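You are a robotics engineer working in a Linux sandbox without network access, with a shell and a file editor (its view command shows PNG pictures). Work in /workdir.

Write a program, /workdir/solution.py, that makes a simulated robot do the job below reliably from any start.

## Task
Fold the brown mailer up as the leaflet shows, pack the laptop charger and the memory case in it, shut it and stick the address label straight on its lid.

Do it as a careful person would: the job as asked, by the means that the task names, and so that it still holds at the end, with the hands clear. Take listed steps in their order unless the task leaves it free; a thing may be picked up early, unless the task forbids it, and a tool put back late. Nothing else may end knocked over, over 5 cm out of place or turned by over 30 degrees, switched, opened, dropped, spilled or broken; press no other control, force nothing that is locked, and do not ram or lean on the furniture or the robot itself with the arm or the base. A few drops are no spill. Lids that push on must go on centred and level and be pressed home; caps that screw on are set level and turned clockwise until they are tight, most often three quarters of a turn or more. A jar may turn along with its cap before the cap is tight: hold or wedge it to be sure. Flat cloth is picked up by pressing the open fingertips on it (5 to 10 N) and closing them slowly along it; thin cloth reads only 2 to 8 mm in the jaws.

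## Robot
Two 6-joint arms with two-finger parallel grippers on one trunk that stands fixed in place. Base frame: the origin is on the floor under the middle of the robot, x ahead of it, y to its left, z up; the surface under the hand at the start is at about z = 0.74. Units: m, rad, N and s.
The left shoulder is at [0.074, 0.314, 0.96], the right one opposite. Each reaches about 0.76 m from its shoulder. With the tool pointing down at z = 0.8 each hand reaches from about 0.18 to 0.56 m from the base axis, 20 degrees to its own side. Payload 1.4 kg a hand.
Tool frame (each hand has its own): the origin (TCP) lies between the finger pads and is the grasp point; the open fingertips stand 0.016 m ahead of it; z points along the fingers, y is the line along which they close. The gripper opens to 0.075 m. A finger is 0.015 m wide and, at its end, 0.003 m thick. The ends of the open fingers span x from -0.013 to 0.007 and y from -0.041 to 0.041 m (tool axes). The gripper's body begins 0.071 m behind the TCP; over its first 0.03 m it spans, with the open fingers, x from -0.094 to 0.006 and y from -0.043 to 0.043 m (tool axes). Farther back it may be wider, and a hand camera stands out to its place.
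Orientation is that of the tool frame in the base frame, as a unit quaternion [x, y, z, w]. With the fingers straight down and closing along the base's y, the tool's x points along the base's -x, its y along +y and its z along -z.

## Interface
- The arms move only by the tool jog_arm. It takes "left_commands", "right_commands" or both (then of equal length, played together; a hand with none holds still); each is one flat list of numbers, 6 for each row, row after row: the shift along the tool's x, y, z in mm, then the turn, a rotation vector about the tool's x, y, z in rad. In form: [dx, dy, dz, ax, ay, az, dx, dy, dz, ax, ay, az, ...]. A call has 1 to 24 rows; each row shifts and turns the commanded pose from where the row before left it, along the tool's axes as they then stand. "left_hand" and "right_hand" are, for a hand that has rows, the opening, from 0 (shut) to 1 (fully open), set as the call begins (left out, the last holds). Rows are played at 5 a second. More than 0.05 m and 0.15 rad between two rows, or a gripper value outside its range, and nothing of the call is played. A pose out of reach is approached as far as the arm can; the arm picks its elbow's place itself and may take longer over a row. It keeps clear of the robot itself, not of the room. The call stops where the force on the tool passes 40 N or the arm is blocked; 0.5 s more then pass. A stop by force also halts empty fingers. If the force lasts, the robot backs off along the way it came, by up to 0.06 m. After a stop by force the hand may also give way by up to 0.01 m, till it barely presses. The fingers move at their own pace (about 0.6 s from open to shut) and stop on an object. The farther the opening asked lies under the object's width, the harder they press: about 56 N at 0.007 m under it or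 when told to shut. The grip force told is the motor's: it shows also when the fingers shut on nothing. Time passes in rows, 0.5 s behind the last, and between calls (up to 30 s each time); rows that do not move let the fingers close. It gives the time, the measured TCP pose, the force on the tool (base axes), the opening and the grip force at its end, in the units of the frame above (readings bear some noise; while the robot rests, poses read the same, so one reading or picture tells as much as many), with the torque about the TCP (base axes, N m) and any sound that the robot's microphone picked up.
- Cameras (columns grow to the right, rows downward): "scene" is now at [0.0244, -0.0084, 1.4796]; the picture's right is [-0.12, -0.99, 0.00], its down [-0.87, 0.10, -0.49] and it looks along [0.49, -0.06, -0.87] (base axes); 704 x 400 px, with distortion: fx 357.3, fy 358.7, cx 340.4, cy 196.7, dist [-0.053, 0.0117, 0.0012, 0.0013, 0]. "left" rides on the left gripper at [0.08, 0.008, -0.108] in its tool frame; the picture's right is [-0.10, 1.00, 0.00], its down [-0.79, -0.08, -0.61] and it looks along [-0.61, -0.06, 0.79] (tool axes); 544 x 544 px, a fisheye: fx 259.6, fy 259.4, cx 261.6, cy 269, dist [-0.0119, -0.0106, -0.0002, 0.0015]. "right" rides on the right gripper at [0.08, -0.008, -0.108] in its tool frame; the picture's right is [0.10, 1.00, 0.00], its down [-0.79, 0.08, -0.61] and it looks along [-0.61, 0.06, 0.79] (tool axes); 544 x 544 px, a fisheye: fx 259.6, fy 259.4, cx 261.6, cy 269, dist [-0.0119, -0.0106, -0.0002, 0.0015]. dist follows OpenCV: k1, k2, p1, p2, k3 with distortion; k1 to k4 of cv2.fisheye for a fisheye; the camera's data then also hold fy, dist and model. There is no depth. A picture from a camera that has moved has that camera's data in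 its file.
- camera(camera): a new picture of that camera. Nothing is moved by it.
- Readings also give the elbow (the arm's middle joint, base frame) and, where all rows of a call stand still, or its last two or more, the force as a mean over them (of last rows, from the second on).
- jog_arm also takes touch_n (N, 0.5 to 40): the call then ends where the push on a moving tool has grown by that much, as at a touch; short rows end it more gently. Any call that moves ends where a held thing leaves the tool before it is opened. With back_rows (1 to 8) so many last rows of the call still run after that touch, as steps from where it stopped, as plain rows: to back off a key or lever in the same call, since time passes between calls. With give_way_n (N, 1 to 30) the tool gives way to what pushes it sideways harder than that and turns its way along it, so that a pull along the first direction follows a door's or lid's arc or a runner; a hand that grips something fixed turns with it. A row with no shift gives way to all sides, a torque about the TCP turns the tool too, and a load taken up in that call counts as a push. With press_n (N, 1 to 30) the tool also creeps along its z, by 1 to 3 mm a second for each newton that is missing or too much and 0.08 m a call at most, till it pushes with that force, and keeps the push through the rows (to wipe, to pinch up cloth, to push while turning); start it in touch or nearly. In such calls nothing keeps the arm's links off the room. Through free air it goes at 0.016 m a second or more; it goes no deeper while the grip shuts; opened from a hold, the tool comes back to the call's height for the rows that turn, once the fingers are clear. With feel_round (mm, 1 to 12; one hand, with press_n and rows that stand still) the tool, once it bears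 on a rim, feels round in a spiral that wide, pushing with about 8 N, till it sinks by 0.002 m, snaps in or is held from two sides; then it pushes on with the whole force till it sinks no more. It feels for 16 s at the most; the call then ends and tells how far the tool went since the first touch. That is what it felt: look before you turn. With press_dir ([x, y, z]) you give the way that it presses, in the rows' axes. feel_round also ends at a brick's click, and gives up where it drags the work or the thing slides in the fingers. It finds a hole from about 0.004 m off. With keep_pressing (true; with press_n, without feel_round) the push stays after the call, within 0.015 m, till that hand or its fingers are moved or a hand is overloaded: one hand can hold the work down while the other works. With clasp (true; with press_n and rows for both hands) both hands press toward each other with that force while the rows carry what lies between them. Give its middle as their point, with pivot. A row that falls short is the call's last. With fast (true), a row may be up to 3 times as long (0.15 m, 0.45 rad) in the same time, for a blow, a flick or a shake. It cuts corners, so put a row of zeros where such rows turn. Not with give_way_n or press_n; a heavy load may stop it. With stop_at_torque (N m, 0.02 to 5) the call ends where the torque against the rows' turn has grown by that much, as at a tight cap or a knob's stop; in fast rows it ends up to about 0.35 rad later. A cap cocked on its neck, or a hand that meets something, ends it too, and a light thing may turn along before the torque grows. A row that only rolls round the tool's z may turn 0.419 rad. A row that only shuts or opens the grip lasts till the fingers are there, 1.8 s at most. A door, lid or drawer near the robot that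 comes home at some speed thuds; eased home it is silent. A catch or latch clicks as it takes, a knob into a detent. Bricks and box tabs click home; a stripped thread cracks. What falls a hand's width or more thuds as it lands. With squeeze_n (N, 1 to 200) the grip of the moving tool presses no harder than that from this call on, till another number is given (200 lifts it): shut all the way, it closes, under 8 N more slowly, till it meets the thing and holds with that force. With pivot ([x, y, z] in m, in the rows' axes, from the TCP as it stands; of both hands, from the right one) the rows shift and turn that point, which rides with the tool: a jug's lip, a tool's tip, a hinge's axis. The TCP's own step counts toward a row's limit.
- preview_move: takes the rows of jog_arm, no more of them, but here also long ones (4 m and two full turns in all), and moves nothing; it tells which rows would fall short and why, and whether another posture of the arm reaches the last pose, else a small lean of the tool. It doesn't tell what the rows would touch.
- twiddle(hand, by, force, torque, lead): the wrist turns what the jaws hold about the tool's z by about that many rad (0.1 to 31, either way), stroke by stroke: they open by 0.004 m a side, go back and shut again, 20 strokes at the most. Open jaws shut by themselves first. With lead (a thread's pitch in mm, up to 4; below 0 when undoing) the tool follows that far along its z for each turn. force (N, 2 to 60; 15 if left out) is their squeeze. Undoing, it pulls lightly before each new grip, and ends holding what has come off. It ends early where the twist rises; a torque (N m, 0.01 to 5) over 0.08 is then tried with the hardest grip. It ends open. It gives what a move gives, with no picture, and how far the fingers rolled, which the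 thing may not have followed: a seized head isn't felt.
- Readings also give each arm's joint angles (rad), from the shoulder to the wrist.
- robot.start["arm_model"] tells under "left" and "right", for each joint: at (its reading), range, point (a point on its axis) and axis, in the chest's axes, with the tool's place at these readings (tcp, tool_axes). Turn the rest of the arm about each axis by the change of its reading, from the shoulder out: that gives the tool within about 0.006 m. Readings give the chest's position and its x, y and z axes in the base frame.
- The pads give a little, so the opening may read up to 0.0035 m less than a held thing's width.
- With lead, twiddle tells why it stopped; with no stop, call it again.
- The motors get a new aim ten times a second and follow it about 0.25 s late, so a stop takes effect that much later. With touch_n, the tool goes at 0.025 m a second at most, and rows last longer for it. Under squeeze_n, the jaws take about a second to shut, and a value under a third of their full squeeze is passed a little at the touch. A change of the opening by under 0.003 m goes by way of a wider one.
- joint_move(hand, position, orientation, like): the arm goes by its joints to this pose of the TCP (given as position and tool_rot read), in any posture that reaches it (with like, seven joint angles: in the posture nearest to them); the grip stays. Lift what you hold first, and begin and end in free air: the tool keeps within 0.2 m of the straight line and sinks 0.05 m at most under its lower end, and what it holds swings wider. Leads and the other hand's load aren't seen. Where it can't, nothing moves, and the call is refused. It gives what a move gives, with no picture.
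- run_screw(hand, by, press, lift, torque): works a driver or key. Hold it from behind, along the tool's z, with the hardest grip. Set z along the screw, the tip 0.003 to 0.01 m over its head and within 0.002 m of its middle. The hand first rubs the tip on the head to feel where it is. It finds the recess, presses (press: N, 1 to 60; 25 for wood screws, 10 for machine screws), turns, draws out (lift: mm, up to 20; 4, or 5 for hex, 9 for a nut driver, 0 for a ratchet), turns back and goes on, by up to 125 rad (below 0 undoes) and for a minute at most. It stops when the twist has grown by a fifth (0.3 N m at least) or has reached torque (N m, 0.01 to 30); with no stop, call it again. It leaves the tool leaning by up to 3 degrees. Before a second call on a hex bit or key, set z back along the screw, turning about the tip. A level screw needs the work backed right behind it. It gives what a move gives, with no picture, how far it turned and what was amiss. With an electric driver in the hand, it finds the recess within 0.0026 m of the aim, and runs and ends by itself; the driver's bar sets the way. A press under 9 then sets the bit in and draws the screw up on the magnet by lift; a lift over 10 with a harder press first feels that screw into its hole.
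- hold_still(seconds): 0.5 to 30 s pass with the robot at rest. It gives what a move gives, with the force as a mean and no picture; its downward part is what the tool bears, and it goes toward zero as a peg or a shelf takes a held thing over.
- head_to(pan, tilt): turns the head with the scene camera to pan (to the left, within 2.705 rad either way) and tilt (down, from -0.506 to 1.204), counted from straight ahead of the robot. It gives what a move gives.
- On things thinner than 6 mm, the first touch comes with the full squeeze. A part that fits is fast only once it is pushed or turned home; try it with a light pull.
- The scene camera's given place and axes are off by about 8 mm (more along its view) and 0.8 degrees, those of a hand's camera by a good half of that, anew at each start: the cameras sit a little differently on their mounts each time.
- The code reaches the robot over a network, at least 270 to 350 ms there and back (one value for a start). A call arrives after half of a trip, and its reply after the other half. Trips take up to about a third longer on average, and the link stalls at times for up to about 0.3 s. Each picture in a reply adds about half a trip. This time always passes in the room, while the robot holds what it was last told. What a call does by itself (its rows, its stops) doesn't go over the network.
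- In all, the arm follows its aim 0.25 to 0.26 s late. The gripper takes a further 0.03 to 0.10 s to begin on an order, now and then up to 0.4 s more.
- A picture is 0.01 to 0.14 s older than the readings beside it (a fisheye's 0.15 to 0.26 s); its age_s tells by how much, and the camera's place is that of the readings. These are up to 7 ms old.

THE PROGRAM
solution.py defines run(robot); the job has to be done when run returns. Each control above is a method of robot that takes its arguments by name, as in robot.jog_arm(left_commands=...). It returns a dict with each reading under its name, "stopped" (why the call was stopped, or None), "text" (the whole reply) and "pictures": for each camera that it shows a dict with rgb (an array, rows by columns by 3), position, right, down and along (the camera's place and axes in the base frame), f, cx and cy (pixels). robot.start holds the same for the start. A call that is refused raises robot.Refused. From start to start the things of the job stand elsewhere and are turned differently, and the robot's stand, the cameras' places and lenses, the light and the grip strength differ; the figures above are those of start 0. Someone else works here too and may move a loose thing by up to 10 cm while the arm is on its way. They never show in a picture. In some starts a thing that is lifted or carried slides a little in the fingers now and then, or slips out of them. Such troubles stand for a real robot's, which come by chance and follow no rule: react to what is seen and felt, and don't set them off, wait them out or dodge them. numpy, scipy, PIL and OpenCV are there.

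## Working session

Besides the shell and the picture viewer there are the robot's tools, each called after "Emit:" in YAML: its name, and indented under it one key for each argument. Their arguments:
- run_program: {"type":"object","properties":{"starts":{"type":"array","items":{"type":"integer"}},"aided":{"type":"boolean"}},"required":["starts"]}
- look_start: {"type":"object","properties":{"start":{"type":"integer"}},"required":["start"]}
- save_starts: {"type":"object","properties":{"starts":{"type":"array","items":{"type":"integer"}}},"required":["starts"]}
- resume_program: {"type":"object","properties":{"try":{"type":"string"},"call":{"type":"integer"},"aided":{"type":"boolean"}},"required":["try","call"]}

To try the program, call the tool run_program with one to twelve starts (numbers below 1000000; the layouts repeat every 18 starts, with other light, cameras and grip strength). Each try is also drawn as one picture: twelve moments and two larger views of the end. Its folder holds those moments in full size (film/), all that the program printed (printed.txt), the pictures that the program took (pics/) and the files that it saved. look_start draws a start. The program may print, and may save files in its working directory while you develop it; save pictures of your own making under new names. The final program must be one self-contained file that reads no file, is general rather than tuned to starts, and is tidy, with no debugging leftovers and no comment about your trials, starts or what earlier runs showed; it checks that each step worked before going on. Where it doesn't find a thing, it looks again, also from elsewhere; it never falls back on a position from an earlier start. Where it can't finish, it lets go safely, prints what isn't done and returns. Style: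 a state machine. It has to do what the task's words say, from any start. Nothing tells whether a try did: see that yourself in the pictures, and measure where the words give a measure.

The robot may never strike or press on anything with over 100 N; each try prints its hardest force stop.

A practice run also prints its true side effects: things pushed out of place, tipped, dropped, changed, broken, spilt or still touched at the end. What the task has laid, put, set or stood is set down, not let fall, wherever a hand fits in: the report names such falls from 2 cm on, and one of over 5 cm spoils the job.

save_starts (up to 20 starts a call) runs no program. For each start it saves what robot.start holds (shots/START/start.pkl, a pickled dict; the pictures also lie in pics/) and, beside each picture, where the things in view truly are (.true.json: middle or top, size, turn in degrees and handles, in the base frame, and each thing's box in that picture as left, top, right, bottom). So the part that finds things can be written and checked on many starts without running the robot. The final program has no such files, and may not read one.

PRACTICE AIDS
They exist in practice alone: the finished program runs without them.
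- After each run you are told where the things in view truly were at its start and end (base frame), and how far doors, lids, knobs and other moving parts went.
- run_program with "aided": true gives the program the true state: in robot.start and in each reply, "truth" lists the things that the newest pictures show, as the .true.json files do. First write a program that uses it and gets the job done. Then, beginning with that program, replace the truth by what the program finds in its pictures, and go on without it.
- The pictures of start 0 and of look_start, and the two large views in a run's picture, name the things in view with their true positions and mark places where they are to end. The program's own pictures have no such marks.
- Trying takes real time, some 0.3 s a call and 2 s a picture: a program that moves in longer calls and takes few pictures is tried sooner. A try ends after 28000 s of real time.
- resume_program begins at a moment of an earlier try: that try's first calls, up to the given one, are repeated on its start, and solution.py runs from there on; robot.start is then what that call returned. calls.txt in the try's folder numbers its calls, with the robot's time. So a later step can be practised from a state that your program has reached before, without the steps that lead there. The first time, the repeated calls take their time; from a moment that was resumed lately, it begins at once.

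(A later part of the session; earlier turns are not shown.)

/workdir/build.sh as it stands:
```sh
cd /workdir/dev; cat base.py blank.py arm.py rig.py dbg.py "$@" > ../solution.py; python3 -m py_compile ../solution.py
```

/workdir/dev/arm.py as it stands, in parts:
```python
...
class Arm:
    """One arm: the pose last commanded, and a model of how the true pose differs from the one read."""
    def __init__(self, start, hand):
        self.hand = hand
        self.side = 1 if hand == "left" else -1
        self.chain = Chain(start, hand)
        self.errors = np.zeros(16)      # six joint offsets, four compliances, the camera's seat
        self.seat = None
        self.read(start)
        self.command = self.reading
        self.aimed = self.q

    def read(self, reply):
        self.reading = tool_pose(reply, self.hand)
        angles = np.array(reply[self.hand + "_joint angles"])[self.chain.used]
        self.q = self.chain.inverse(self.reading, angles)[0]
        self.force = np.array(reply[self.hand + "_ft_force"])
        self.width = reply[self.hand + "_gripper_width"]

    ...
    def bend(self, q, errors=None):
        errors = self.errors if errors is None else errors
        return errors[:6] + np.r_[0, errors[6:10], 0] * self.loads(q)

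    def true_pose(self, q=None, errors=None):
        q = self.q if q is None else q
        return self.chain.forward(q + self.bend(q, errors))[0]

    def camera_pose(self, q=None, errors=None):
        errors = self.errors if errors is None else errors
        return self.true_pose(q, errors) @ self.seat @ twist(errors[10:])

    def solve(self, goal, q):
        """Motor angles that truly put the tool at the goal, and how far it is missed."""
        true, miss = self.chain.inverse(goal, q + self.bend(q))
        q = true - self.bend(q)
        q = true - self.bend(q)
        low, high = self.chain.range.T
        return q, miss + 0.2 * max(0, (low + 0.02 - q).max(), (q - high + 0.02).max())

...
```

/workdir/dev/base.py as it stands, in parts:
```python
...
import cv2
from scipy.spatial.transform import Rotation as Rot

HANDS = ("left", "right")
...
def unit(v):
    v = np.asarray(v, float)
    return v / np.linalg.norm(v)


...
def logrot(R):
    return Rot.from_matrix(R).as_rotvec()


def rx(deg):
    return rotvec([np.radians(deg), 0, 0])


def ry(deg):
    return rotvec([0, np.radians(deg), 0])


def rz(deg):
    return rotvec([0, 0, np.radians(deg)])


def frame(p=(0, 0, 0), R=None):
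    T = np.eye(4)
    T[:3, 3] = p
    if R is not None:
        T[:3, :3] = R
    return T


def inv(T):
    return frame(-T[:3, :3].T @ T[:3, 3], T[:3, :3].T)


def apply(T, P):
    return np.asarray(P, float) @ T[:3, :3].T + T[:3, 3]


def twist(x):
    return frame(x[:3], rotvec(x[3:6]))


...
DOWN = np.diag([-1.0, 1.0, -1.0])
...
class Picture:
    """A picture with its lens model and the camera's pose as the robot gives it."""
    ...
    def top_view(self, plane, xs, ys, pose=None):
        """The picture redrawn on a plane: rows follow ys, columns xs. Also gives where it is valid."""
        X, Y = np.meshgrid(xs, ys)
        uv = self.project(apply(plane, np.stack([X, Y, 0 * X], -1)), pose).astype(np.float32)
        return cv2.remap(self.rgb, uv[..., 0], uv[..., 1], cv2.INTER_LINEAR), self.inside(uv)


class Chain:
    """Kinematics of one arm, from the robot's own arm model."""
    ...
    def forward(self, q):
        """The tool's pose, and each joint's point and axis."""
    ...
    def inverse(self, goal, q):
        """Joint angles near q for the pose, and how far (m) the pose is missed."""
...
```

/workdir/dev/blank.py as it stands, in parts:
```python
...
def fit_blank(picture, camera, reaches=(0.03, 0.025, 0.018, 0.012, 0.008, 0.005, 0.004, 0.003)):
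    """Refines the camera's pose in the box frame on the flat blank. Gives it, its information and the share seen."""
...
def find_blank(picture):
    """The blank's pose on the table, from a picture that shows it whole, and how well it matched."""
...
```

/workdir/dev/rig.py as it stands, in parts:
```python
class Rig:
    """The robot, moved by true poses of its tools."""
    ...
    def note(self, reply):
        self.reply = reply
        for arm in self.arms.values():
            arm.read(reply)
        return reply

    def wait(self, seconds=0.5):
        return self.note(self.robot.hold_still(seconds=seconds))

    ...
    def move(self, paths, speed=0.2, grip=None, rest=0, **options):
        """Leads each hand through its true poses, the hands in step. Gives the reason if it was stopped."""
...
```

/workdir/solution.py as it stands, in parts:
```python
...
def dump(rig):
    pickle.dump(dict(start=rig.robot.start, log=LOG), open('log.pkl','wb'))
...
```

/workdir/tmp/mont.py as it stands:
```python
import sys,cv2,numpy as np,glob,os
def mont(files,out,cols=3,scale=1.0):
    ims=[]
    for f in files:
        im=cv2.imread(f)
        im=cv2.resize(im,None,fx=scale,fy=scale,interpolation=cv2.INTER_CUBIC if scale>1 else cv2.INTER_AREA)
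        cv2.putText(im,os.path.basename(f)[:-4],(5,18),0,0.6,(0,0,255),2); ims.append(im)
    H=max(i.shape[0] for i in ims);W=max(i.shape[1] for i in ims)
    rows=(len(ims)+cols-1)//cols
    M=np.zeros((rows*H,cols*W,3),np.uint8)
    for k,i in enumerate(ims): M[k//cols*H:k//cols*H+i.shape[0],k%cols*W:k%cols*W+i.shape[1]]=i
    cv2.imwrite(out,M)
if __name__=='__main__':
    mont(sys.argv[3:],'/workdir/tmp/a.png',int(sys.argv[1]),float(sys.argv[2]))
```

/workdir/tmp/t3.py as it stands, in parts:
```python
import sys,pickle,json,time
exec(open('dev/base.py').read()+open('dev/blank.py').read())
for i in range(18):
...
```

```bash
cd /workdir; cat > tmp/t5.py <<'E'
import sys,pickle,json,time
exec(''.join(open(f'dev/{f}.py').read() for f in('base','blank','arm')))
from scipy.optimize import least_squares
np.set_printoptions(precision=2,suppress=True,linewidth=200)
S=pickle.load(open('runs/005_start16/log.pkl','rb'))['start']
B=frame([0.334,-0.023,0.74],rz(-93))
O=pickle.load(open('tmp/obs5.pkl','rb'))
for h in HANDS:
    a=Arm(S,h);a.seat=inv(a.reading)@Picture(S['pictures'][h]).pose
    obs=[o for o in O if o[0]==h]
    W=[np.linalg.cholesky(np.linalg.inv(np.linalg.inv(o[3])*4+np.diag([.0004]*3+[.002]*3)**2)).T for o in obs]
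    def res(x,o):
        _,q,T,H=o
        P=a.chain.points.copy();tl=a.chain.tool.copy()
        for k,j in enumerate((2,3,4)):
            d=unit(P[j]-P[j-1])*x[22+k];a.chain.points[j:]+=d;a.chain.tool[:3,3]+=d
        C=a.camera_pose(q,x[:16]);a.chain.points=P;a.chain.tool=tl
        G=frame(P[0])@twist(x[16:22])@frame(-P[0])
        d=inv(T)@inv(B)@G@C;return np.r_[d[:3,3],logrot(d[:3,:3])]
    for name,bt,br,ln in(('plain',1e-7,1e-7,1e-7),('base t',.02,1e-7,1e-7),('base r',1e-7,.03,1e-7),('len',1e-7,1e-7,.01),('all',.02,.03,.01)):
        sig=np.r_[[.02]*3,[.06]*3,[.005]*4,[.004]*3,[.008]*3,[bt]*3,[br]*3,[ln]*3]
        r=least_squares(lambda x:np.r_[np.concatenate([w@res(x,o) for w,o in zip(W,obs)]),x/sig],np.zeros(25),x_scale=sig);e=r.x
        print(h,name,round(r.cost),'off',np.degrees(e[:6]),'sag',e[6:10]*1000,'seat',e[10:13]*1000,'base',e[16:19]*1000,np.degrees(e[19:22]),'len',e[22:]*1000)
E
python3 tmp/t5.py; cd runs/005_start16/pics; ls *scene.png; python3 - <<'E'
import cv2,glob,numpy as np
f=sorted(glob.glob('*scene.png'))[-2:]
ims=[cv2.resize(cv2.imread(x)[50:330,200:560],None,fx=2.6,fy=2.6,interpolation=cv2.INTER_CUBIC) for x in f]
cv2.imwrite('/workdir/tmp/a.png',(255*(np.hstack(ims)/255.)**0.6).astype(np.uint8))
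E
```

```text
left plain 170 off [ 0.4  -4.52  3.07 -5.19 -0.91  3.03] sag [2.61 6.35 1.8  9.54] seat [-1.32 -1.65 -4.09] base [-0.  0. -0.] [ 0. -0. -0.] len [-0. -0. -0.]
left base t 47 off [-0.75 -1.3   0.34 -3.4  -0.88  1.91] sag [ 1.66 -0.43 10.64  0.59] seat [-0.66 -0.99 -3.99] base [-16.13   1.65  -0.65] [ 0. -0.  0.] len [ 0.  0. -0.]
left base r 126 off [ 0.1  -1.62  2.91 -5.3  -1.88  3.02] sag [ 1.96  5.83  0.79 14.92] seat [-1.07 -0.91 -4.41] base [-0.  0. -0.] [-0.64 -2.29 -0.21] len [-0. -0.  0.]
left len 111 off [ 0.44 -2.94  3.   -4.19 -0.94  3.05] sag [ 2.83 -3.67  7.09  6.91] seat [-0.79 -0.04 -5.7 ] base [-0. -0. -0.] [ 0. -0. -0.] len [-5.69 -4.53 -0.72]
left all 20 off [-0.21 -0.01  0.15 -3.47 -1.92  2.08] sag [ 0.71 -0.61  8.75  2.8 ] seat [-0.62 -0.89 -3.71] base [-15.38   3.29  -0.96] [ 0.54 -1.04  0.47] len [ 0.61 -0.23 -1.14]
right plain 103 off [ 0.79 -2.06  1.7  -2.57  1.15 -3.37] sag [ 2.19 -0.06  3.31 -2.08] seat [ 0.6  -0.29 -0.76] base [-0.  0. -0.] [-0. -0.  0.] len [ 0.  0. -0.]
right base t 75 off [ 0.04 -1.36  1.01 -2.49  1.19 -4.09] sag [ 1.78  0.37  7.19 -5.78] seat [ 0.31 -0.64  0.05] base [-5.33  3.43  1.7 ] [-0. -0.  0.] len [ 0.  0. -0.]
right base r 39 off [ 0.21 -0.37  1.61 -2.53 -0.03 -3.37] sag [ 1.15 -0.43  4.15  7.54] seat [ 0.1  -0.12 -0.59] base [-0.  0. -0.] [-0.39 -1.53  0.48] len [ 0.  0. -0.]
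right len 103 off [ 0.79 -1.91  1.67 -2.7   1.15 -3.37] sag [ 1.99  0.45  2.72 -1.35] seat [ 0.62 -0.51 -0.51] base [-0.  0. -0.] [-0. -0.  0.] len [ 0.57  0.21 -0.76]
right all 20 off [ 0.03  0.16  0.86 -2.32  0.11 -3.96] sag [ 0.8  -0.33  6.73  3.37] seat [-0.03 -1.15  0.94] base [-5.65  1.6  -0.17] [-0.43 -1.33  0.06] len [ 1.37  1.47 -2.5 ]
000_scene.png
003_scene.png
072_scene.png
074_scene.png
```

View /workdir/tmp/a.png

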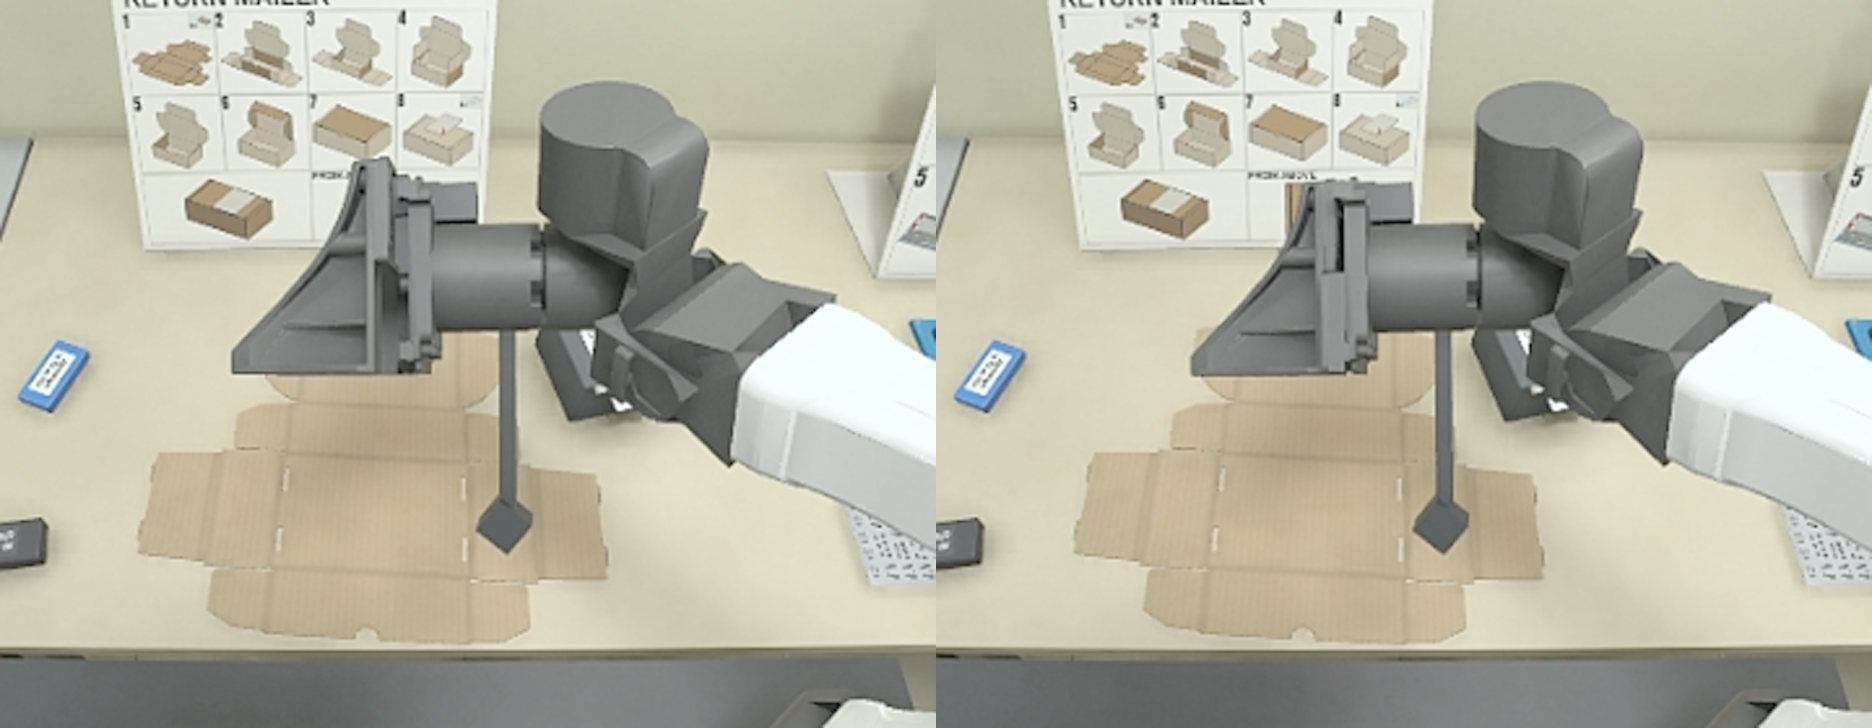

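```bash
cd /workdir; python3 - <<'E'
s=open('dev/arm.py').read()
s=s.replace("self.errors = np.zeros(16)      # six joint offsets, four compliances, the camera's seat","self.errors = np.zeros(22)      # joint offsets (6), compliances (4), the camera's seat (6), the arm's foot (6)")
s=s.replace("""        q = self.q if q is None else q
        return self.chain.forward(q + self.bend(q, errors))[0]
""","""        q = self.q if q is None else q
        return self.foot(errors) @ self.chain.forward(q + self.bend(q, errors))[0]
""")
s=s.replace("""    def true_pose(self""","""    def foot(self, errors=None):
        errors = self.errors if errors is None else errors
        return frame(self.chain.points[0]) @ twist(errors[16:]) @ frame(-self.chain.points[0])

    def true_pose(self""")
s=s.replace("twist(errors[10:])","twist(errors[10:16])")
s=s.replace("self.chain.inverse(goal, q + self.bend(q))","self.chain.inverse(inv(self.foot()) @ goal, q + self.bend(q))")
s+='''

ERROR_MEAN = np.r_[[0] * 6, 0.0008, 0, 0.007, 0.003, [0] * 12]
ERROR_SPREAD = np.r_[[0.012] * 3, [0.05] * 3, 0.001, 0.001, 0.003, 0.003, [0.003] * 3, [0.006] * 3,
                     [0.008] * 3, [0.015] * 3]


def calibrate(arms, box, views):
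    """Fits both arms' errors and the blank's pose to hand pictures: (arm, angles, camera in box, information)."""
    weights = [np.linalg.cholesky(np.linalg.inv(4 * np.linalg.inv(H) + np.diag([4e-4] * 3 + [2e-3] * 3) ** 2)).T
               for *_, H in views]
    mean = np.r_[0, 0, 0, ERROR_MEAN, ERROR_MEAN]
    spread = np.r_[0.015, 0.015, 0.03, ERROR_SPREAD, ERROR_SPREAD]

    def unpack(x):
        return box @ twist([x[0], x[1], 0, 0, 0, x[2]]), dict(zip(HANDS, (x[3:25], x[25:])))

    def residual(x):
        moved, errors = unpack(x)
        gaps = [inv(moved @ seen) @ arm.camera_pose(q, errors[arm.hand]) for arm, q, seen, _ in views]
        return np.concatenate([w @ np.r_[g[:3, 3], logrot(g[:3, :3])] for w, g in zip(weights, gaps)]
                              + [(x - mean) / spread])

    x = least_squares(residual, mean, x_scale=spread, max_nfev=8).x
    x = least_squares(residual, x, x_scale=spread, loss="soft_l1", f_scale=2.0, max_nfev=6).x
    box, errors = unpack(x)
    for h in HANDS:
        arms[h].errors = errors[h]
    return box, np.abs(residual(x)[:6 * len(views)]).reshape(-1, 6).max(1)
'''
open('dev/arm.py','w').write(s)
s=open('dev/base.py').read()
s=s.replace("from scipy.spatial","from scipy.optimize import least_squares\nfrom scipy.spatial")
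open('dev/base.py','w').write(s)
E
cat > tmp/t6.py <<'E'
import sys,pickle,json,time
exec(''.join(open(f'dev/{f}.py').read() for f in('base','blank','arm')))
np.set_printoptions(precision=2,suppress=True,linewidth=200)
D=pickle.load(open('runs/005_start16/log.pkl','rb'));S=D['start']
B=frame([0.334,-0.023,0.74],rz(-93))
O=pickle.load(open('tmp/obs5.pkl','rb'))
arms={h:Arm(S,h) for h in HANDS}
for h,a in arms.items(): a.seat=inv(a.reading)@Picture(S['pictures'][h]).pose
V=[(arms[h],q,T,H) for h,q,T,H in O]
for sub in ([0,2,4,5,7,8],[1,3,4,7,9],range(11)):
    t=time.time();Bx,r=calibrate(arms,B,[V[i] for i in sub]+[V[11+i+(i>=8)] for i in sub]);print(time.time()-t,r)
    E=np.array([(apply(Bx@T@inv(a.seat@twist(a.errors[10:16])),[0,0,.016])-apply(a.true_pose(q),[0,0,.016]))*1000 for a,q,T,H in V])
    print(E.std(0),abs(E).max(0),[a.errors[10:13]*1000 for a in arms.values()])
l=D['log'][-1-5];print(l['tag'],l['cam'])
p=Picture(l['pic']);T,H,q=fit_blank(p,inv(B)@p.pose);C=Bx@T
tool=arms['right'].true_pose(l['q']['right'])
xs=np.arange(0.03,-0.26,-0.0003);ys=np.arange(-0.16,0.11,0.0003)
plane=tool@np.array([[0,1,0,0],[0,0,1,0],[1,0,0,0],[0,0,0,1.]])
im,_=p.top_view(plane,xs,ys,C);im=(255*(im[...,::-1]/255.)**.6).astype(np.uint8).copy()
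for z in range(20,-260,-20):
    c=int((0.03-z/1000)/.0003);cv2.line(im,(c,0),(c,2000),(0,0,255),1);cv2.putText(im,str(z),(c,12),0,.4,(255,0,0))
for x in range(-160,110,20):
    c=int((x/1000+.16)/.0003);cv2.line(im,(0,c),(2000,c),(0,0,255),1);cv2.putText(im,str(x),(0,c),0,.4,(255,0,0))
# own camera: finger outline, closed, on the plane x=+0.004
l=D['log'][-1];p=Picture(l['pic']);a=arms['right'];cam=a.seat@twist(a.errors[10:16])
plane=np.array([[0,0,1,0.006],[1,0,0,0],[0,1,0,0],[0,0,0,1.]])
im2,_=p.top_view(plane,np.arange(-.07,.07,.0002),np.arange(.03,-.15,-.0002),cam);im2=(255*(im2[...,::-1]/255.)**.5).astype(np.uint8).copy()
for z in range(20,-150,-20):
    c=int((0.03-z/1000)/.0002);cv2.line(im2,(0,c),(2000,c),(0,0,255),1);cv2.putText(im2,str(z),(0,c),0,.4,(255,0,0))
for y in range(-60,70,20):
    c=int((y/1000+.07)/.0002);cv2.line(im2,(c,0),(c,2000),(0,0,255),1);cv2.putText(im2,str(y),(c,12),0,.4,(255,0,0))
cv2.imwrite('tmp/a.png',np.hstack([im[:900],im2[:900]]))
E
python3 tmp/t6.py
```

```text
1.2932121753692627 [14.77 17.42 22.62 15.83 18.12 19.7  13.28 18.82 14.67 22.78 15.15 15.56]
[0.5  0.67 0.33] [1.19 1.92 0.69] [array([-0.41, -0.57, -4.47]), array([-0.26, -0.17, -0.42])]
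1.1204466819763184 [16.28 24.21 24.43 18.22 17.89 15.23 16.71 16.13 15.81 14.45]
[0.53 0.66 0.42] [1.44 1.6  0.89] [array([-0.6 , -1.31, -3.15]), array([-0.12, -0.5 ,  0.33])]
2.4761600494384766 [13.98 14.24 15.95 21.22 21.87 15.14 16.77 16.78 18.61 16.57 12.82 12.14 13.05 17.4  13.48 14.57 21.57 17.05 14.05 15.99 13.07 10.56]
[0.41 0.47 0.33] [0.73 0.81 0.78] [array([-0.61, -0.78, -3.84]), array([-0.06, -0.38,  0.04])]
shape scene
```

View /workdir/tmp/a.png

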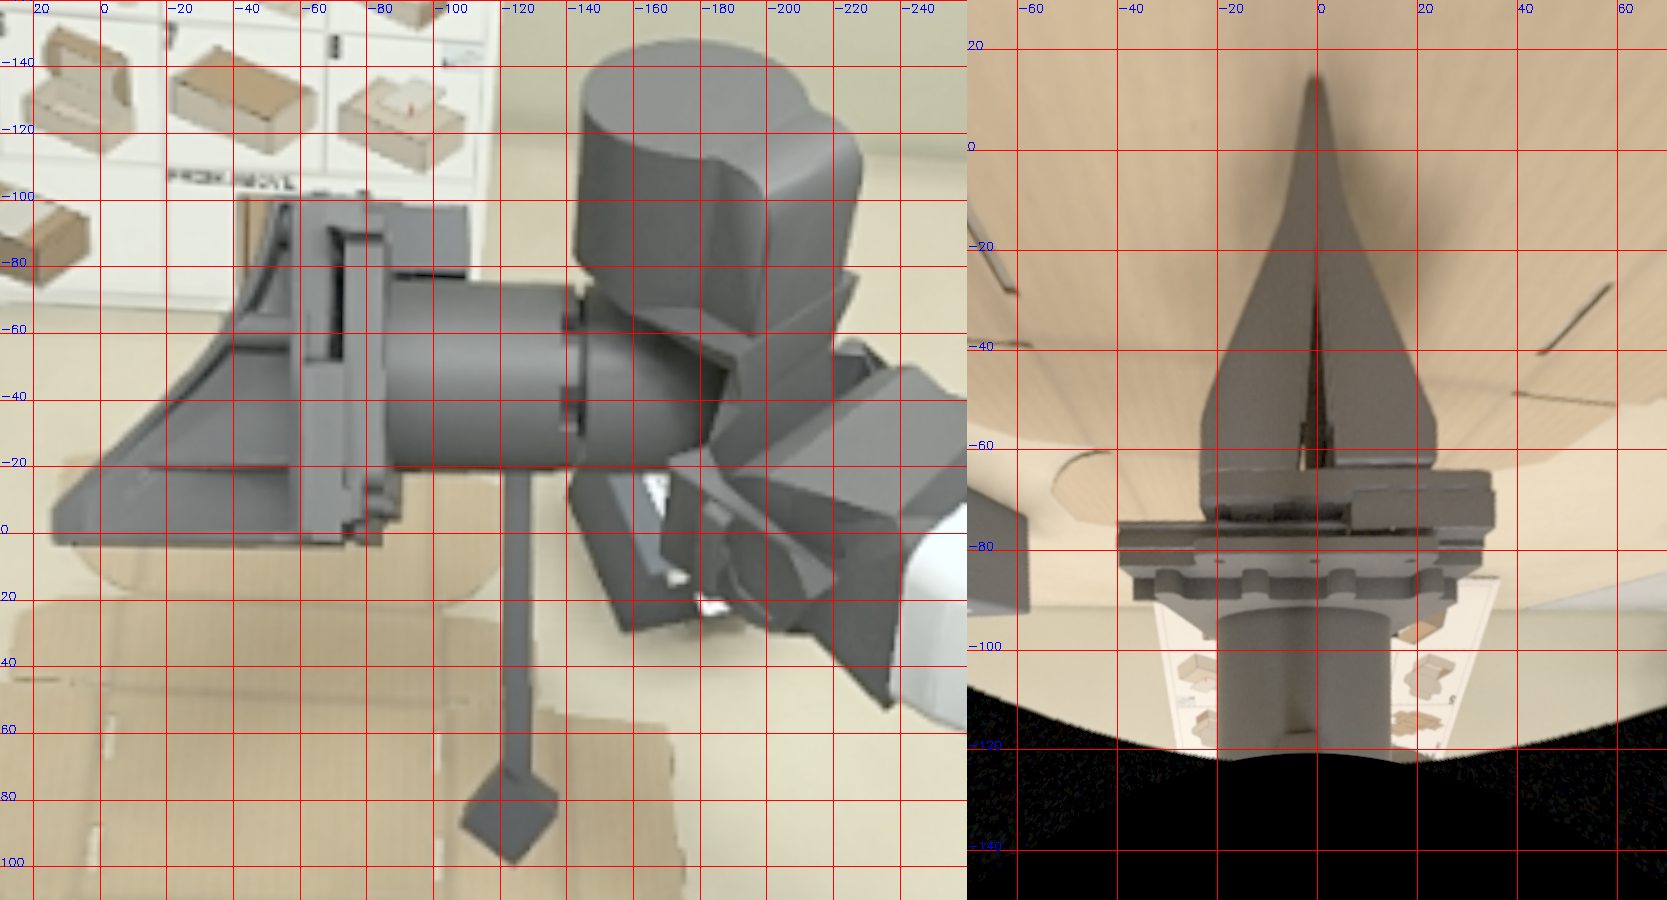

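```bash
cd /workdir; python3 - <<'E'
s=open('dev/arm.py').read()
s=s.replace("""    box, errors = unpack(x)
    for h in HANDS:
        arms[h].errors = errors[h]
    return box, np.abs""","""    fitted, errors = unpack(x)
    for h in HANDS:
        arms[h].errors = errors[h]
    return fitted, np.abs""")
open('dev/arm.py','w').write(s)
E
cat > dev/dbg.py <<'E'


import pickle, time, os, sys, traceback
np.set_printoptions(precision=1, suppress=True, linewidth=200)
LOG = []
class Counted:
    def __init__(s, robot, n=0): s._r = robot; s.n = n; s.start = robot.start; s.Refused = robot.Refused; s.truth = robot.start.get('truth')
    def __getattr__(s, k):
        f = getattr(s._r, k)
        def g(**a):
            s.n += 1
            r = f(**a)
            s.truth = r.get('truth', s.truth)
            return r
        return g
OUT = []
def say(*a):
    OUT.append(' '.join(str(x) for x in a)); open('out.txt','a').write(OUT[-1]+'\n')
def extras(r):
    return [l[:200] for l in r['text'].split('\n') if not l.startswith(('left_','right_','chest','head','t:')) and 'joints allow' not in l]
SHORT = {'front wall':'F','back wall':'B','lid':'L','tuck flap':'T'}
for _a in ('left','right'):
    for _n,_k in (('front ear','fe'),('back ear','be'),('outer wall','o'),('wall top','t'),('inner wall','i'),('lid wing','w')): SHORT[_a+' '+_n] = _a[0]+_k
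def angles(rig, thr=1.5):
    T = rig.robot.truth or []
    s = ' '.join(sorted(f"{SHORT[t['name'][13:]]}={t['now']:.0f}" for t in T if t['name'][13:] in SHORT and 'now' in t and abs(t['now'])>thr))
    for t in T:
        if t['name']=='brown mailer': s += f" |{t['centre'][0]*1000:.0f},{t['centre'][1]*1000:.0f},{t['centre'][2]*1000:.0f},{t['yaw']:.0f},{t['tilt']}"
    return s
def show(rig, h, tag=''):
    a = rig.arms[h]; B = inv(getattr(rig,'box',np.eye(4)))
    tip = apply(B@a.true_pose(), [0.001,0,0.016])*1000; aim = apply(B@a.goal, [0.001,0,0.016])*1000
    say(f"#{rig.robot.n} {tag} {h[0]} tip", tip, 'aim', aim, 'F', B[:3,:3]@a.force, 'w', round(a.width*1000,1), angles(rig), *extras(rig.reply))
def shot(rig, c, tag=''):
    p = rig.robot.camera(camera=c)
    LOG.append(dict(cam=c, tag=tag, n=rig.robot.n, pic=p['pictures'][c], truth=p.get('truth'), q={h:a.q for h,a in rig.arms.items()}, w={h:a.width for h,a in rig.arms.items()}, box=getattr(rig,'box',None)))
    return Picture(p['pictures'][c])
def state(rig):
    d = {k:v for k,v in rig.__dict__.items() if k not in ('robot','arms')}
    d['reply'] = {k:v for k,v in rig.reply.items() if k!='pictures'}
    return dict(rig=d, arms={h:{k:v for k,v in a.__dict__.items() if k!='chain'} for h,a in rig.arms.items()}, chains={h:a.chain.__dict__ for h,a in rig.arms.items()}, n=rig.robot.n)
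def mark(rig, name):
    pickle.dump(state(rig), open(f'cp_{name}.pkl','wb')); say('MARK', name, rig.robot.n, 't', rig.reply['t'])
def restore(robot, path, cls=None):
    d = pickle.load(open(path,'rb'))
    rig = (cls or Rig).__new__(cls or Rig); rig.__dict__.update(d['rig']); rig.robot = Counted(robot, d['n']); rig.arms = {}
    for h in HANDS:
        a = Arm.__new__(Arm); a.__dict__.update(d['arms'][h]); a.chain = Chain.__new__(Chain); a.chain.__dict__.update(d['chains'][h]); rig.arms[h] = a
    return rig
def run(robot):
    rig = restore(robot, RESUME) if RESUME else Rig(Counted(robot))
    try: go(rig)
    except Exception: say(traceback.format_exc()[-900:])
    finally: pickle.dump(dict(log=LOG, state=state(rig)), open('log.pkl','wb'))
TIP = np.array([0.001, 0, 0.016])
def mm(*v): return np.array(v, float)/1000
def hand(rig, p, R, y=0.0):
    """fingertip at p (mm, box frame); R: tool axes in the box frame"""
    return rig.box @ frame(np.array(p, float)/1000 - R @ (TIP + [0, y/1000, 0]), R)
def facing(cam_deg):
    """tool down, the camera towards that bearing in the box frame"""
    return rz(cam_deg + 180) @ DOWN
def lean(bearing, deg):
    """the wrist leans towards that bearing"""
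    return rz(bearing) @ ry(deg) @ rz(-bearing)
def startup(rig):
    robot = rig.robot
    park = {h: frame([0.3, a.side*0.40, 0.98], DOWN) for h, a in rig.arms.items()}
    rig.move({h: [park[h]] for h in HANDS})
    rig.note(robot.head_to(pan=0, tilt=1.0))
    p = shot(rig, 'scene')
    box, _ = find_blank(p)
    views = []
    for h, a in rig.arms.items():
        s = a.side; c = box[:3,3]
        for p, yaw, pitch, roll in [((0.03,0.05,0.87),0,0,0), ((0.0,0.0,0.81),45,0,0), ((0.04,-0.03,0.81),0,-20,0), ((0.06,0.02,0.82),-90,-20,0), ((0.08,0.0,0.82),-120,0,0), ((0.0,0.12,0.81),-30,20,0), ((0.0,0.12,0.81),-30,0,-25)]:
            T = frame([c[0]+p[0], c[1]+s*p[1], p[2]], rz(s*yaw) @ ry(pitch) @ rx(-s*roll) @ DOWN)
            try: rig.move({h: [T]}, rest=1)
            except Trouble as e: say(e); continue
            pic = shot(rig, h, 'cal')
            T, H, q = fit_blank(pic, inv(box) @ pic.pose)
            if q > 0.45: views.append((a, a.q, T, H))
        rig.move({h: [frame([0.33, s*0.25, 0.92], DOWN)]}, grip={h: 0})
    rig.box, r = calibrate(rig.arms, box, views)
    say('cal', rig.box[:3,3]*1000, r)
    mark(rig, 'cal')
E
cat > dev/exp3.py <<'E'
RESUME = None
def go(rig):
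    startup(rig)
    L, R = 'left', 'right'
    RL = lean(180, 25) @ facing(-90)
    rig.move({L: [hand(rig, (0,0,60), RL), hand(rig, (0,0,8), RL), hand(rig, (0,0,-25), RL)]}); show(rig, L, 'hold')
    shot(rig, 'scene'); mark(rig, 'hold')
    # right front ear, closed fingers as a ramp
    RR = lean(0, 45) @ facing(-90)
    rig.move({R: [hand(rig, (165,-88,60), RR), hand(rig, (165,-88,6), RR)]}); show(rig, R)
    rig.move({R: [hand(rig, (165,-88,-5), RR)]}, speed=0.05); show(rig, R)
    for x, z in [(155,-5),(148,-5),(140,-5),(135,0),(135,6),(133,14),(130,22)]:
        rig.move({R: [hand(rig, (x,-88,z), RR)]}, speed=0.05); show(rig, R, 'ear')
    shot(rig, R)
    for x, z in [(120,35),(105,42),(92,42)]:
        rig.move({R: [hand(rig, (x,-88,z), RR)]}, speed=0.05); show(rig, R, 'ear')
    shot(rig, 'scene')
    rig.move({R: [hand(rig, (170,-88,60), RR)]}); show(rig, R, 'off')
    rig.wait(3); show(rig, R, 'later')
    # right inner wall
    rig.move({R: [hand(rig, (245,0,40), RR), hand(rig, (245,0,6), RR)]})
    rig.move({R: [hand(rig, (245,0,-5), RR)]}, speed=0.05); show(rig, R)
    for x, z in [(232,-5),(225,-5),(217,-5),(212,0),(212,6),(210,14),(205,25)]:
        rig.move({R: [hand(rig, (x,0,z), RR)]}, speed=0.05); show(rig, R, 'wall')
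    shot(rig, R)
    for x, z in [(180,35),(150,42),(120,42)]:
        rig.move({R: [hand(rig, (x,0,z), RR)]}, speed=0.05); show(rig, R, 'wall')
    shot(rig, 'scene')
    rig.move({R: [hand(rig, (230,0,90), RR)]}); show(rig, R, 'off')
    shot(rig, 'scene'); show(rig, R, 'off')
E
sh build.sh exp3.py
```

```text
(no output)
```

Emit:
run_program:
  starts: [16]
  aided: true

```text
start 16: the program ran to its end; ended at 98 s after 67 calls; force stops 0; side effects: return box is still touched; picture: runs/006_start16/film.png
truly, at the start (base frame, m): brown mailer middle [0.334, -0.023, 0.741], turned -93.0 degrees; laptop charger middle [0.292, 0.352, 0.751], turned -82.0 degrees; brown mailer inside top [0.338, -0.023, 0.743], turned -93.0 degrees; memory case middle [0.493, 0.331, 0.748], turned -21.0 degrees; address label middle [0.476, -0.287, 0.815], turned -76.0 degrees; new keyboard middle [0.41, -0.565, 0.751], turned 0.0 degrees; retaining cap middle [0.431, -0.696, 0.767], turned -90.0 degrees; brown mailer left inner wall middle [0.345, 0.176, 0.741], turned to 0.0 degrees (shut 90.0, open 0.0); brown mailer left front ear middle [0.249, 0.104, 0.741], turned to -0.0 degrees (shut 90.0, open 0.0); brown mailer left wall top middle [0.343, 0.142, 0.741], turned to 0.0 degrees (shut 90.0, open 0.0); brown mailer left outer wall middle [0.341, 0.107, 0.741], turned to 0.0 degrees (shut 90.0, open 0.0); label feeder middle [0.501, -0.281, 0.777], turned -76.0 degrees; steel bracket middle [0.475, -0.707, 0.765], turned -90.0 degrees; retaining cap middle [0.519, -0.696, 0.767], turned -90.0 degrees; brown mailer right inner wall middle [0.323, -0.222, 0.741], turned to 0.0 degrees (shut 90.0, open 0.0); brown mailer left back ear middle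 [0.432, 0.094, 0.741], turned to 0.0 degrees (shut 90.0, open 0.0)
truly, at the end (base frame, m): brown mailer middle [0.342, -0.014, 0.741], turned -94.0 degrees; laptop charger middle [0.292, 0.352, 0.751], turned -82.0 degrees; brown mailer inside top [0.346, -0.014, 0.743], turned -94.0 degrees; memory case middle [0.493, 0.331, 0.748], turned -21.0 degrees; address label middle [0.476, -0.286, 0.815], turned -77.0 degrees; brown mailer back wall middle [0.435, -0.021, 0.741], turned to 0.0 degrees (shut 90.0, open 0.0); brown mailer front wall middle [0.249, -0.007, 0.742], turned to 0.2 degrees (shut 90.0, open 0.0); brown mailer right inner wall middle [0.327, -0.213, 0.742], turned to -0.1 degrees (shut 90.0, open 0.0); brown mailer right outer wall middle [0.332, -0.144, 0.742], turned to 0.0 degrees (shut 90.0, open 0.0); brown mailer right wall top middle [0.329, -0.179, 0.742], turned to 0.0 degrees (shut 90.0, open 0.0); brown mailer left outer wall middle [0.352, 0.115, 0.742], turned to 0.0 degrees (shut 90.0, open 0.0); brown mailer right back ear middle [0.424, -0.143, 0.742], turned to 0.3 degrees (shut 90.0, open 0.0); brown mailer right front ear middle [0.241, -0.129, 0.742], turned to 0.1 degrees (shut 90.0, open 0.0); brown mailer left back ear middle [0.443, 0.101, 0.742], turned to 0.0 degrees (shut 90.0, open 0.0); brown mailer left front ear middle [0.26, 0.115, 0.742], turned to 0.0 degrees (shut 90.0, open 0.0); brown mailer left wall top middle [0.354, 0.15, 0.742], turned to -0.0 degrees (shut 90.0, open 0.0)
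truly, parts that move: brown mailer left inner wall turns from 90 (shut) to 0 (open) degrees: 0 at the start, 0 to 0 on the way, 0 at the end; brown mailer left front ear turns from 90 (shut) to 0 (open) degrees: -0 at the start, -0 to -0 on the way, 0 at the end; brown mailer left wall top turns from 90 (shut) to 0 (open) degrees: 0 at the start, 0 to 0 on the way, -0 at the end; brown mailer left outer wall turns from 90 (shut) to 0 (open) degrees: 0 at the start, 0 to 0.3 on the way, 0 at the end; brown mailer right inner wall turns from 90 (shut) to 0 (open) degrees: 0 at the start, -0.1 to 7.1 on the way, -0.1 at the end; brown mailer left back ear turns from 90 (shut) to 0 (open) degrees: 0 at the start, 0 to 0 on the way, 0 at the end; brown mailer right wall top turns from 90 (shut) to 0 (open) degrees: 0 at the start, 0 to 6.5 on the way, 0 at the end; brown mailer right outer wall turns from 90 (shut) to 0 (open) degrees: 0 at the start, 0 to 0 on the way, 0 at the end
```

```bash
cd /workdir; cat runs/006*/out.txt; tail -1 runs/006*/calls.txt
```

```text
cal [343.9 -25.2 740. ] [1.3 0.7 0.9 1.6 1.9 1.4 1.  1.5 0.6 1.4 0.7]
MARK cal 33 t 55.2
#34 hold l tip [6.1 4.5 3.1] aim [ -0.  -0. -25.] F [-5.2 -3.8 12.1] w 0.0  |337,-28,741,-93,0
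MARK hold 35 t 59.6
#36  r tip [165.3 -89.9  41.7] aim [165.3 -89.9  41.7] F [0.4 1.1 5. ] w 0.0  |337,-28,741,-93,0 right hand out of reach, approached as far as the arm can: row 8 (row 8: the arm would meet the robot's body; short by 0.006 m and 0.0 rad)
#37  r tip [165.4 -89.8  41.7] aim [165.4 -89.8  41.7] F [1.1 1.9 4.3] w 0.0  |337,-28,741,-93,0 right hand out of reach, approached as far as the arm can: row 1 (row 1: the arm would meet the robot's body; short by 0.009 m and 0.0 rad)
#38 ear r tip [165.4 -89.8  41.7] aim [165.4 -89.8  41.7] F [-0.4  0.5  3.9] w 0.0  |337,-28,741,-93,0 right hand out of reach, approached as far as the arm can: row 1 (row 1: the arm would meet the robot's body; short by 0.01 m and 0.0 rad)
#39 ear r tip [165.4 -89.8  41.7] aim [165.4 -89.8  41.7] F [1.1 1.5 4.4] w 0.0  |337,-28,741,-93,0 right hand out of reach, approached as far as the arm can: row 1 (row 1: the arm would meet the robot's body; short by 0.01 m and 0.0 rad)
#40 ear r tip [165.4 -89.8  41.7] aim [165.4 -89.8  41.7] F [0.6 0.7 4.3] w 0.0  |337,-28,741,-93,0 right hand out of reach, approached as far as the arm can: row 1 (row 1: the arm would meet the robot's body; short by 0.01 m and 0.0 rad)
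#41 ear r tip [165.4 -89.8  41.7] aim [165.4 -89.8  41.7] F [0.7 0.4 4.2] w 0.0  |337,-29,741,-93,0 right hand out of reach, approached as far as the arm can: row 1 (row 1: the arm would meet the robot's body; short by 0.008 m and 0.0 rad)
#42 ear r tip [165.4 -89.8  41.7] aim [165.4 -89.8  41.7] F [1.5 2.  3.8] w 0.0  |337,-29,741,-93,0 right hand out of reach, approached as far as the arm can: row 1 (row 1: the arm would meet the robot's body; short by 0.01 m and 0.0 rad)
#43 ear r tip [165.4 -89.8  41.8] aim [165.4 -89.8  41.8] F [0.9 0.5 3.4] w 0.0  |337,-29,741,-93,0 right hand out of reach, approached as far as the arm can: row 1 (row 1: the arm would meet the robot's body; short by 0.009 m and 0.0 rad)
#44 ear r tip [165.4 -89.8  41.8] aim [165.4 -89.8  41.8] F [0.3 1.  3.7] w 0.0  |337,-29,741,-93,0 right hand out of reach, approached as far as the arm can: row 1 (row 1: the arm would meet the robot's body; short by 0.008 m and 0.0 rad)
#46 ear r tip [164.6 -90.3  41.3] aim [164.6 -90.3  41.3] F [1.2 1.2 3.6] w 0.0  |337,-29,741,-93,0 right hand out of reach, approached as far as the arm can: row 1 (row 1: the arm would meet the robot's body; short by 0.006 m and 0.0 rad)
#47 ear r tip [164.4 -90.5  41.3] aim [164.4 -90.5  41.3] F [1.4 0.6 3.7] w 0.0  |337,-29,741,-93,0 right hand out of reach, approached as far as the arm can: row 1 (row 1: the arm would meet the robot's body; short by 0.009 m and 0.0 rad)
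#48 ear r tip [164.4 -90.5  41.3] aim [164.4 -90.5  41.3] F [2.  1.3 3.3] w 0.0  |337,-29,741,-93,0 right hand out of reach, approached as far as the arm can: row 1 (row 1: the arm would meet the robot's body; short by 0.009 m and 0.0 rad)
#50 off r tip [168.  -88.7  56.9] aim [170. -88.  60.] F [-0.5  0.4 -2.5] w 0.0  |337,-29,741,-93,0
#51 later r tip [167.9 -88.5  56.9] aim [170. -88.  60.] F [-0.2  1.  -1.8] w 0.0  |337,-29,741,-93,0
#53  r tip [240.5   0.9   1.6] aim [245.  -0.  -5.] F [-0.3 -2.7  6.6] w 0.0  |337,-29,741,-93,0
#54 wall r tip [237.1   3.1   1.5] aim [232.  -0.  -5.] F [ 8.2 -0.6  6.4] w 0.0  |337,-29,741,-93,0
#55 wall r tip [236.1   3.6   1.7] aim [225.  -0.  -5.] F [11.5 -0.7  8. ] w 0.0  |337,-29,741,-93,0
#56 wall r tip [231.8  11.3   1.9] aim [217.  -0.  -5.] F [12.   0.1  8.1] w 0.0  |338,-25,741,-93,0
#57 wall r tip [230.8  11.3   2.1] aim [212.  -0.   0.] F [14.  -0.9  7.7] w 0.0  |338,-24,741,-93,0
#58 wall r tip [230.6   9.9   2.7] aim [212.   0.   6.] F [12.8  2.1  3. ] w 0.0  |338,-24,741,-93,0
#59 wall r tip [230.4   8.    3.7] aim [210.  -0.  14.] F [9.4 0.6 2. ] w 0.0  |338,-24,741,-93,0
#60 wall r tip [229.2   8.2  11.7] aim [205.  -0.  25.] F [10.8 -1.9  0.1] w 0.0 ri=4 rt=3 |338,-24,741,-93,0
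#62 wall r tip [219.7   6.   19.3] aim [180.  -0.  35.] F [17.1 -3.4  0.7] w 0.0 ri=7 rt=6 |339,-18,741,-94,0
#63 wall r tip [150.   -1.9  39. ] aim [150.  -0.  42.] F [ 1.4  1.7 -1. ] w 0.0  |342,-14,741,-94,0
#64 wall r tip [117.7   2.7  41. ] aim [120.  -0.  42.] F [ 1.4  1.9 -1.5] w 0.0  |342,-14,741,-94,0
#66 off r tip [227.3   1.5  93.3] aim [230.   0.  90.] F [-1.1 -0.4 -0.9] w 0.0  |342,-14,741,-94,0
#67 off r tip [227.3   1.5  93.3] aim [230.   0.  90.] F [-1.1 -0.4 -0.9] w 0.0  |342,-14,741,-94,0
67 98.1 s camera
```

```bash
cd /workdir/runs/006*/pics; python3 /workdir/tmp/mont.py 3 1 $(ls *.png | tail -6)
```

```text
(no output)
```

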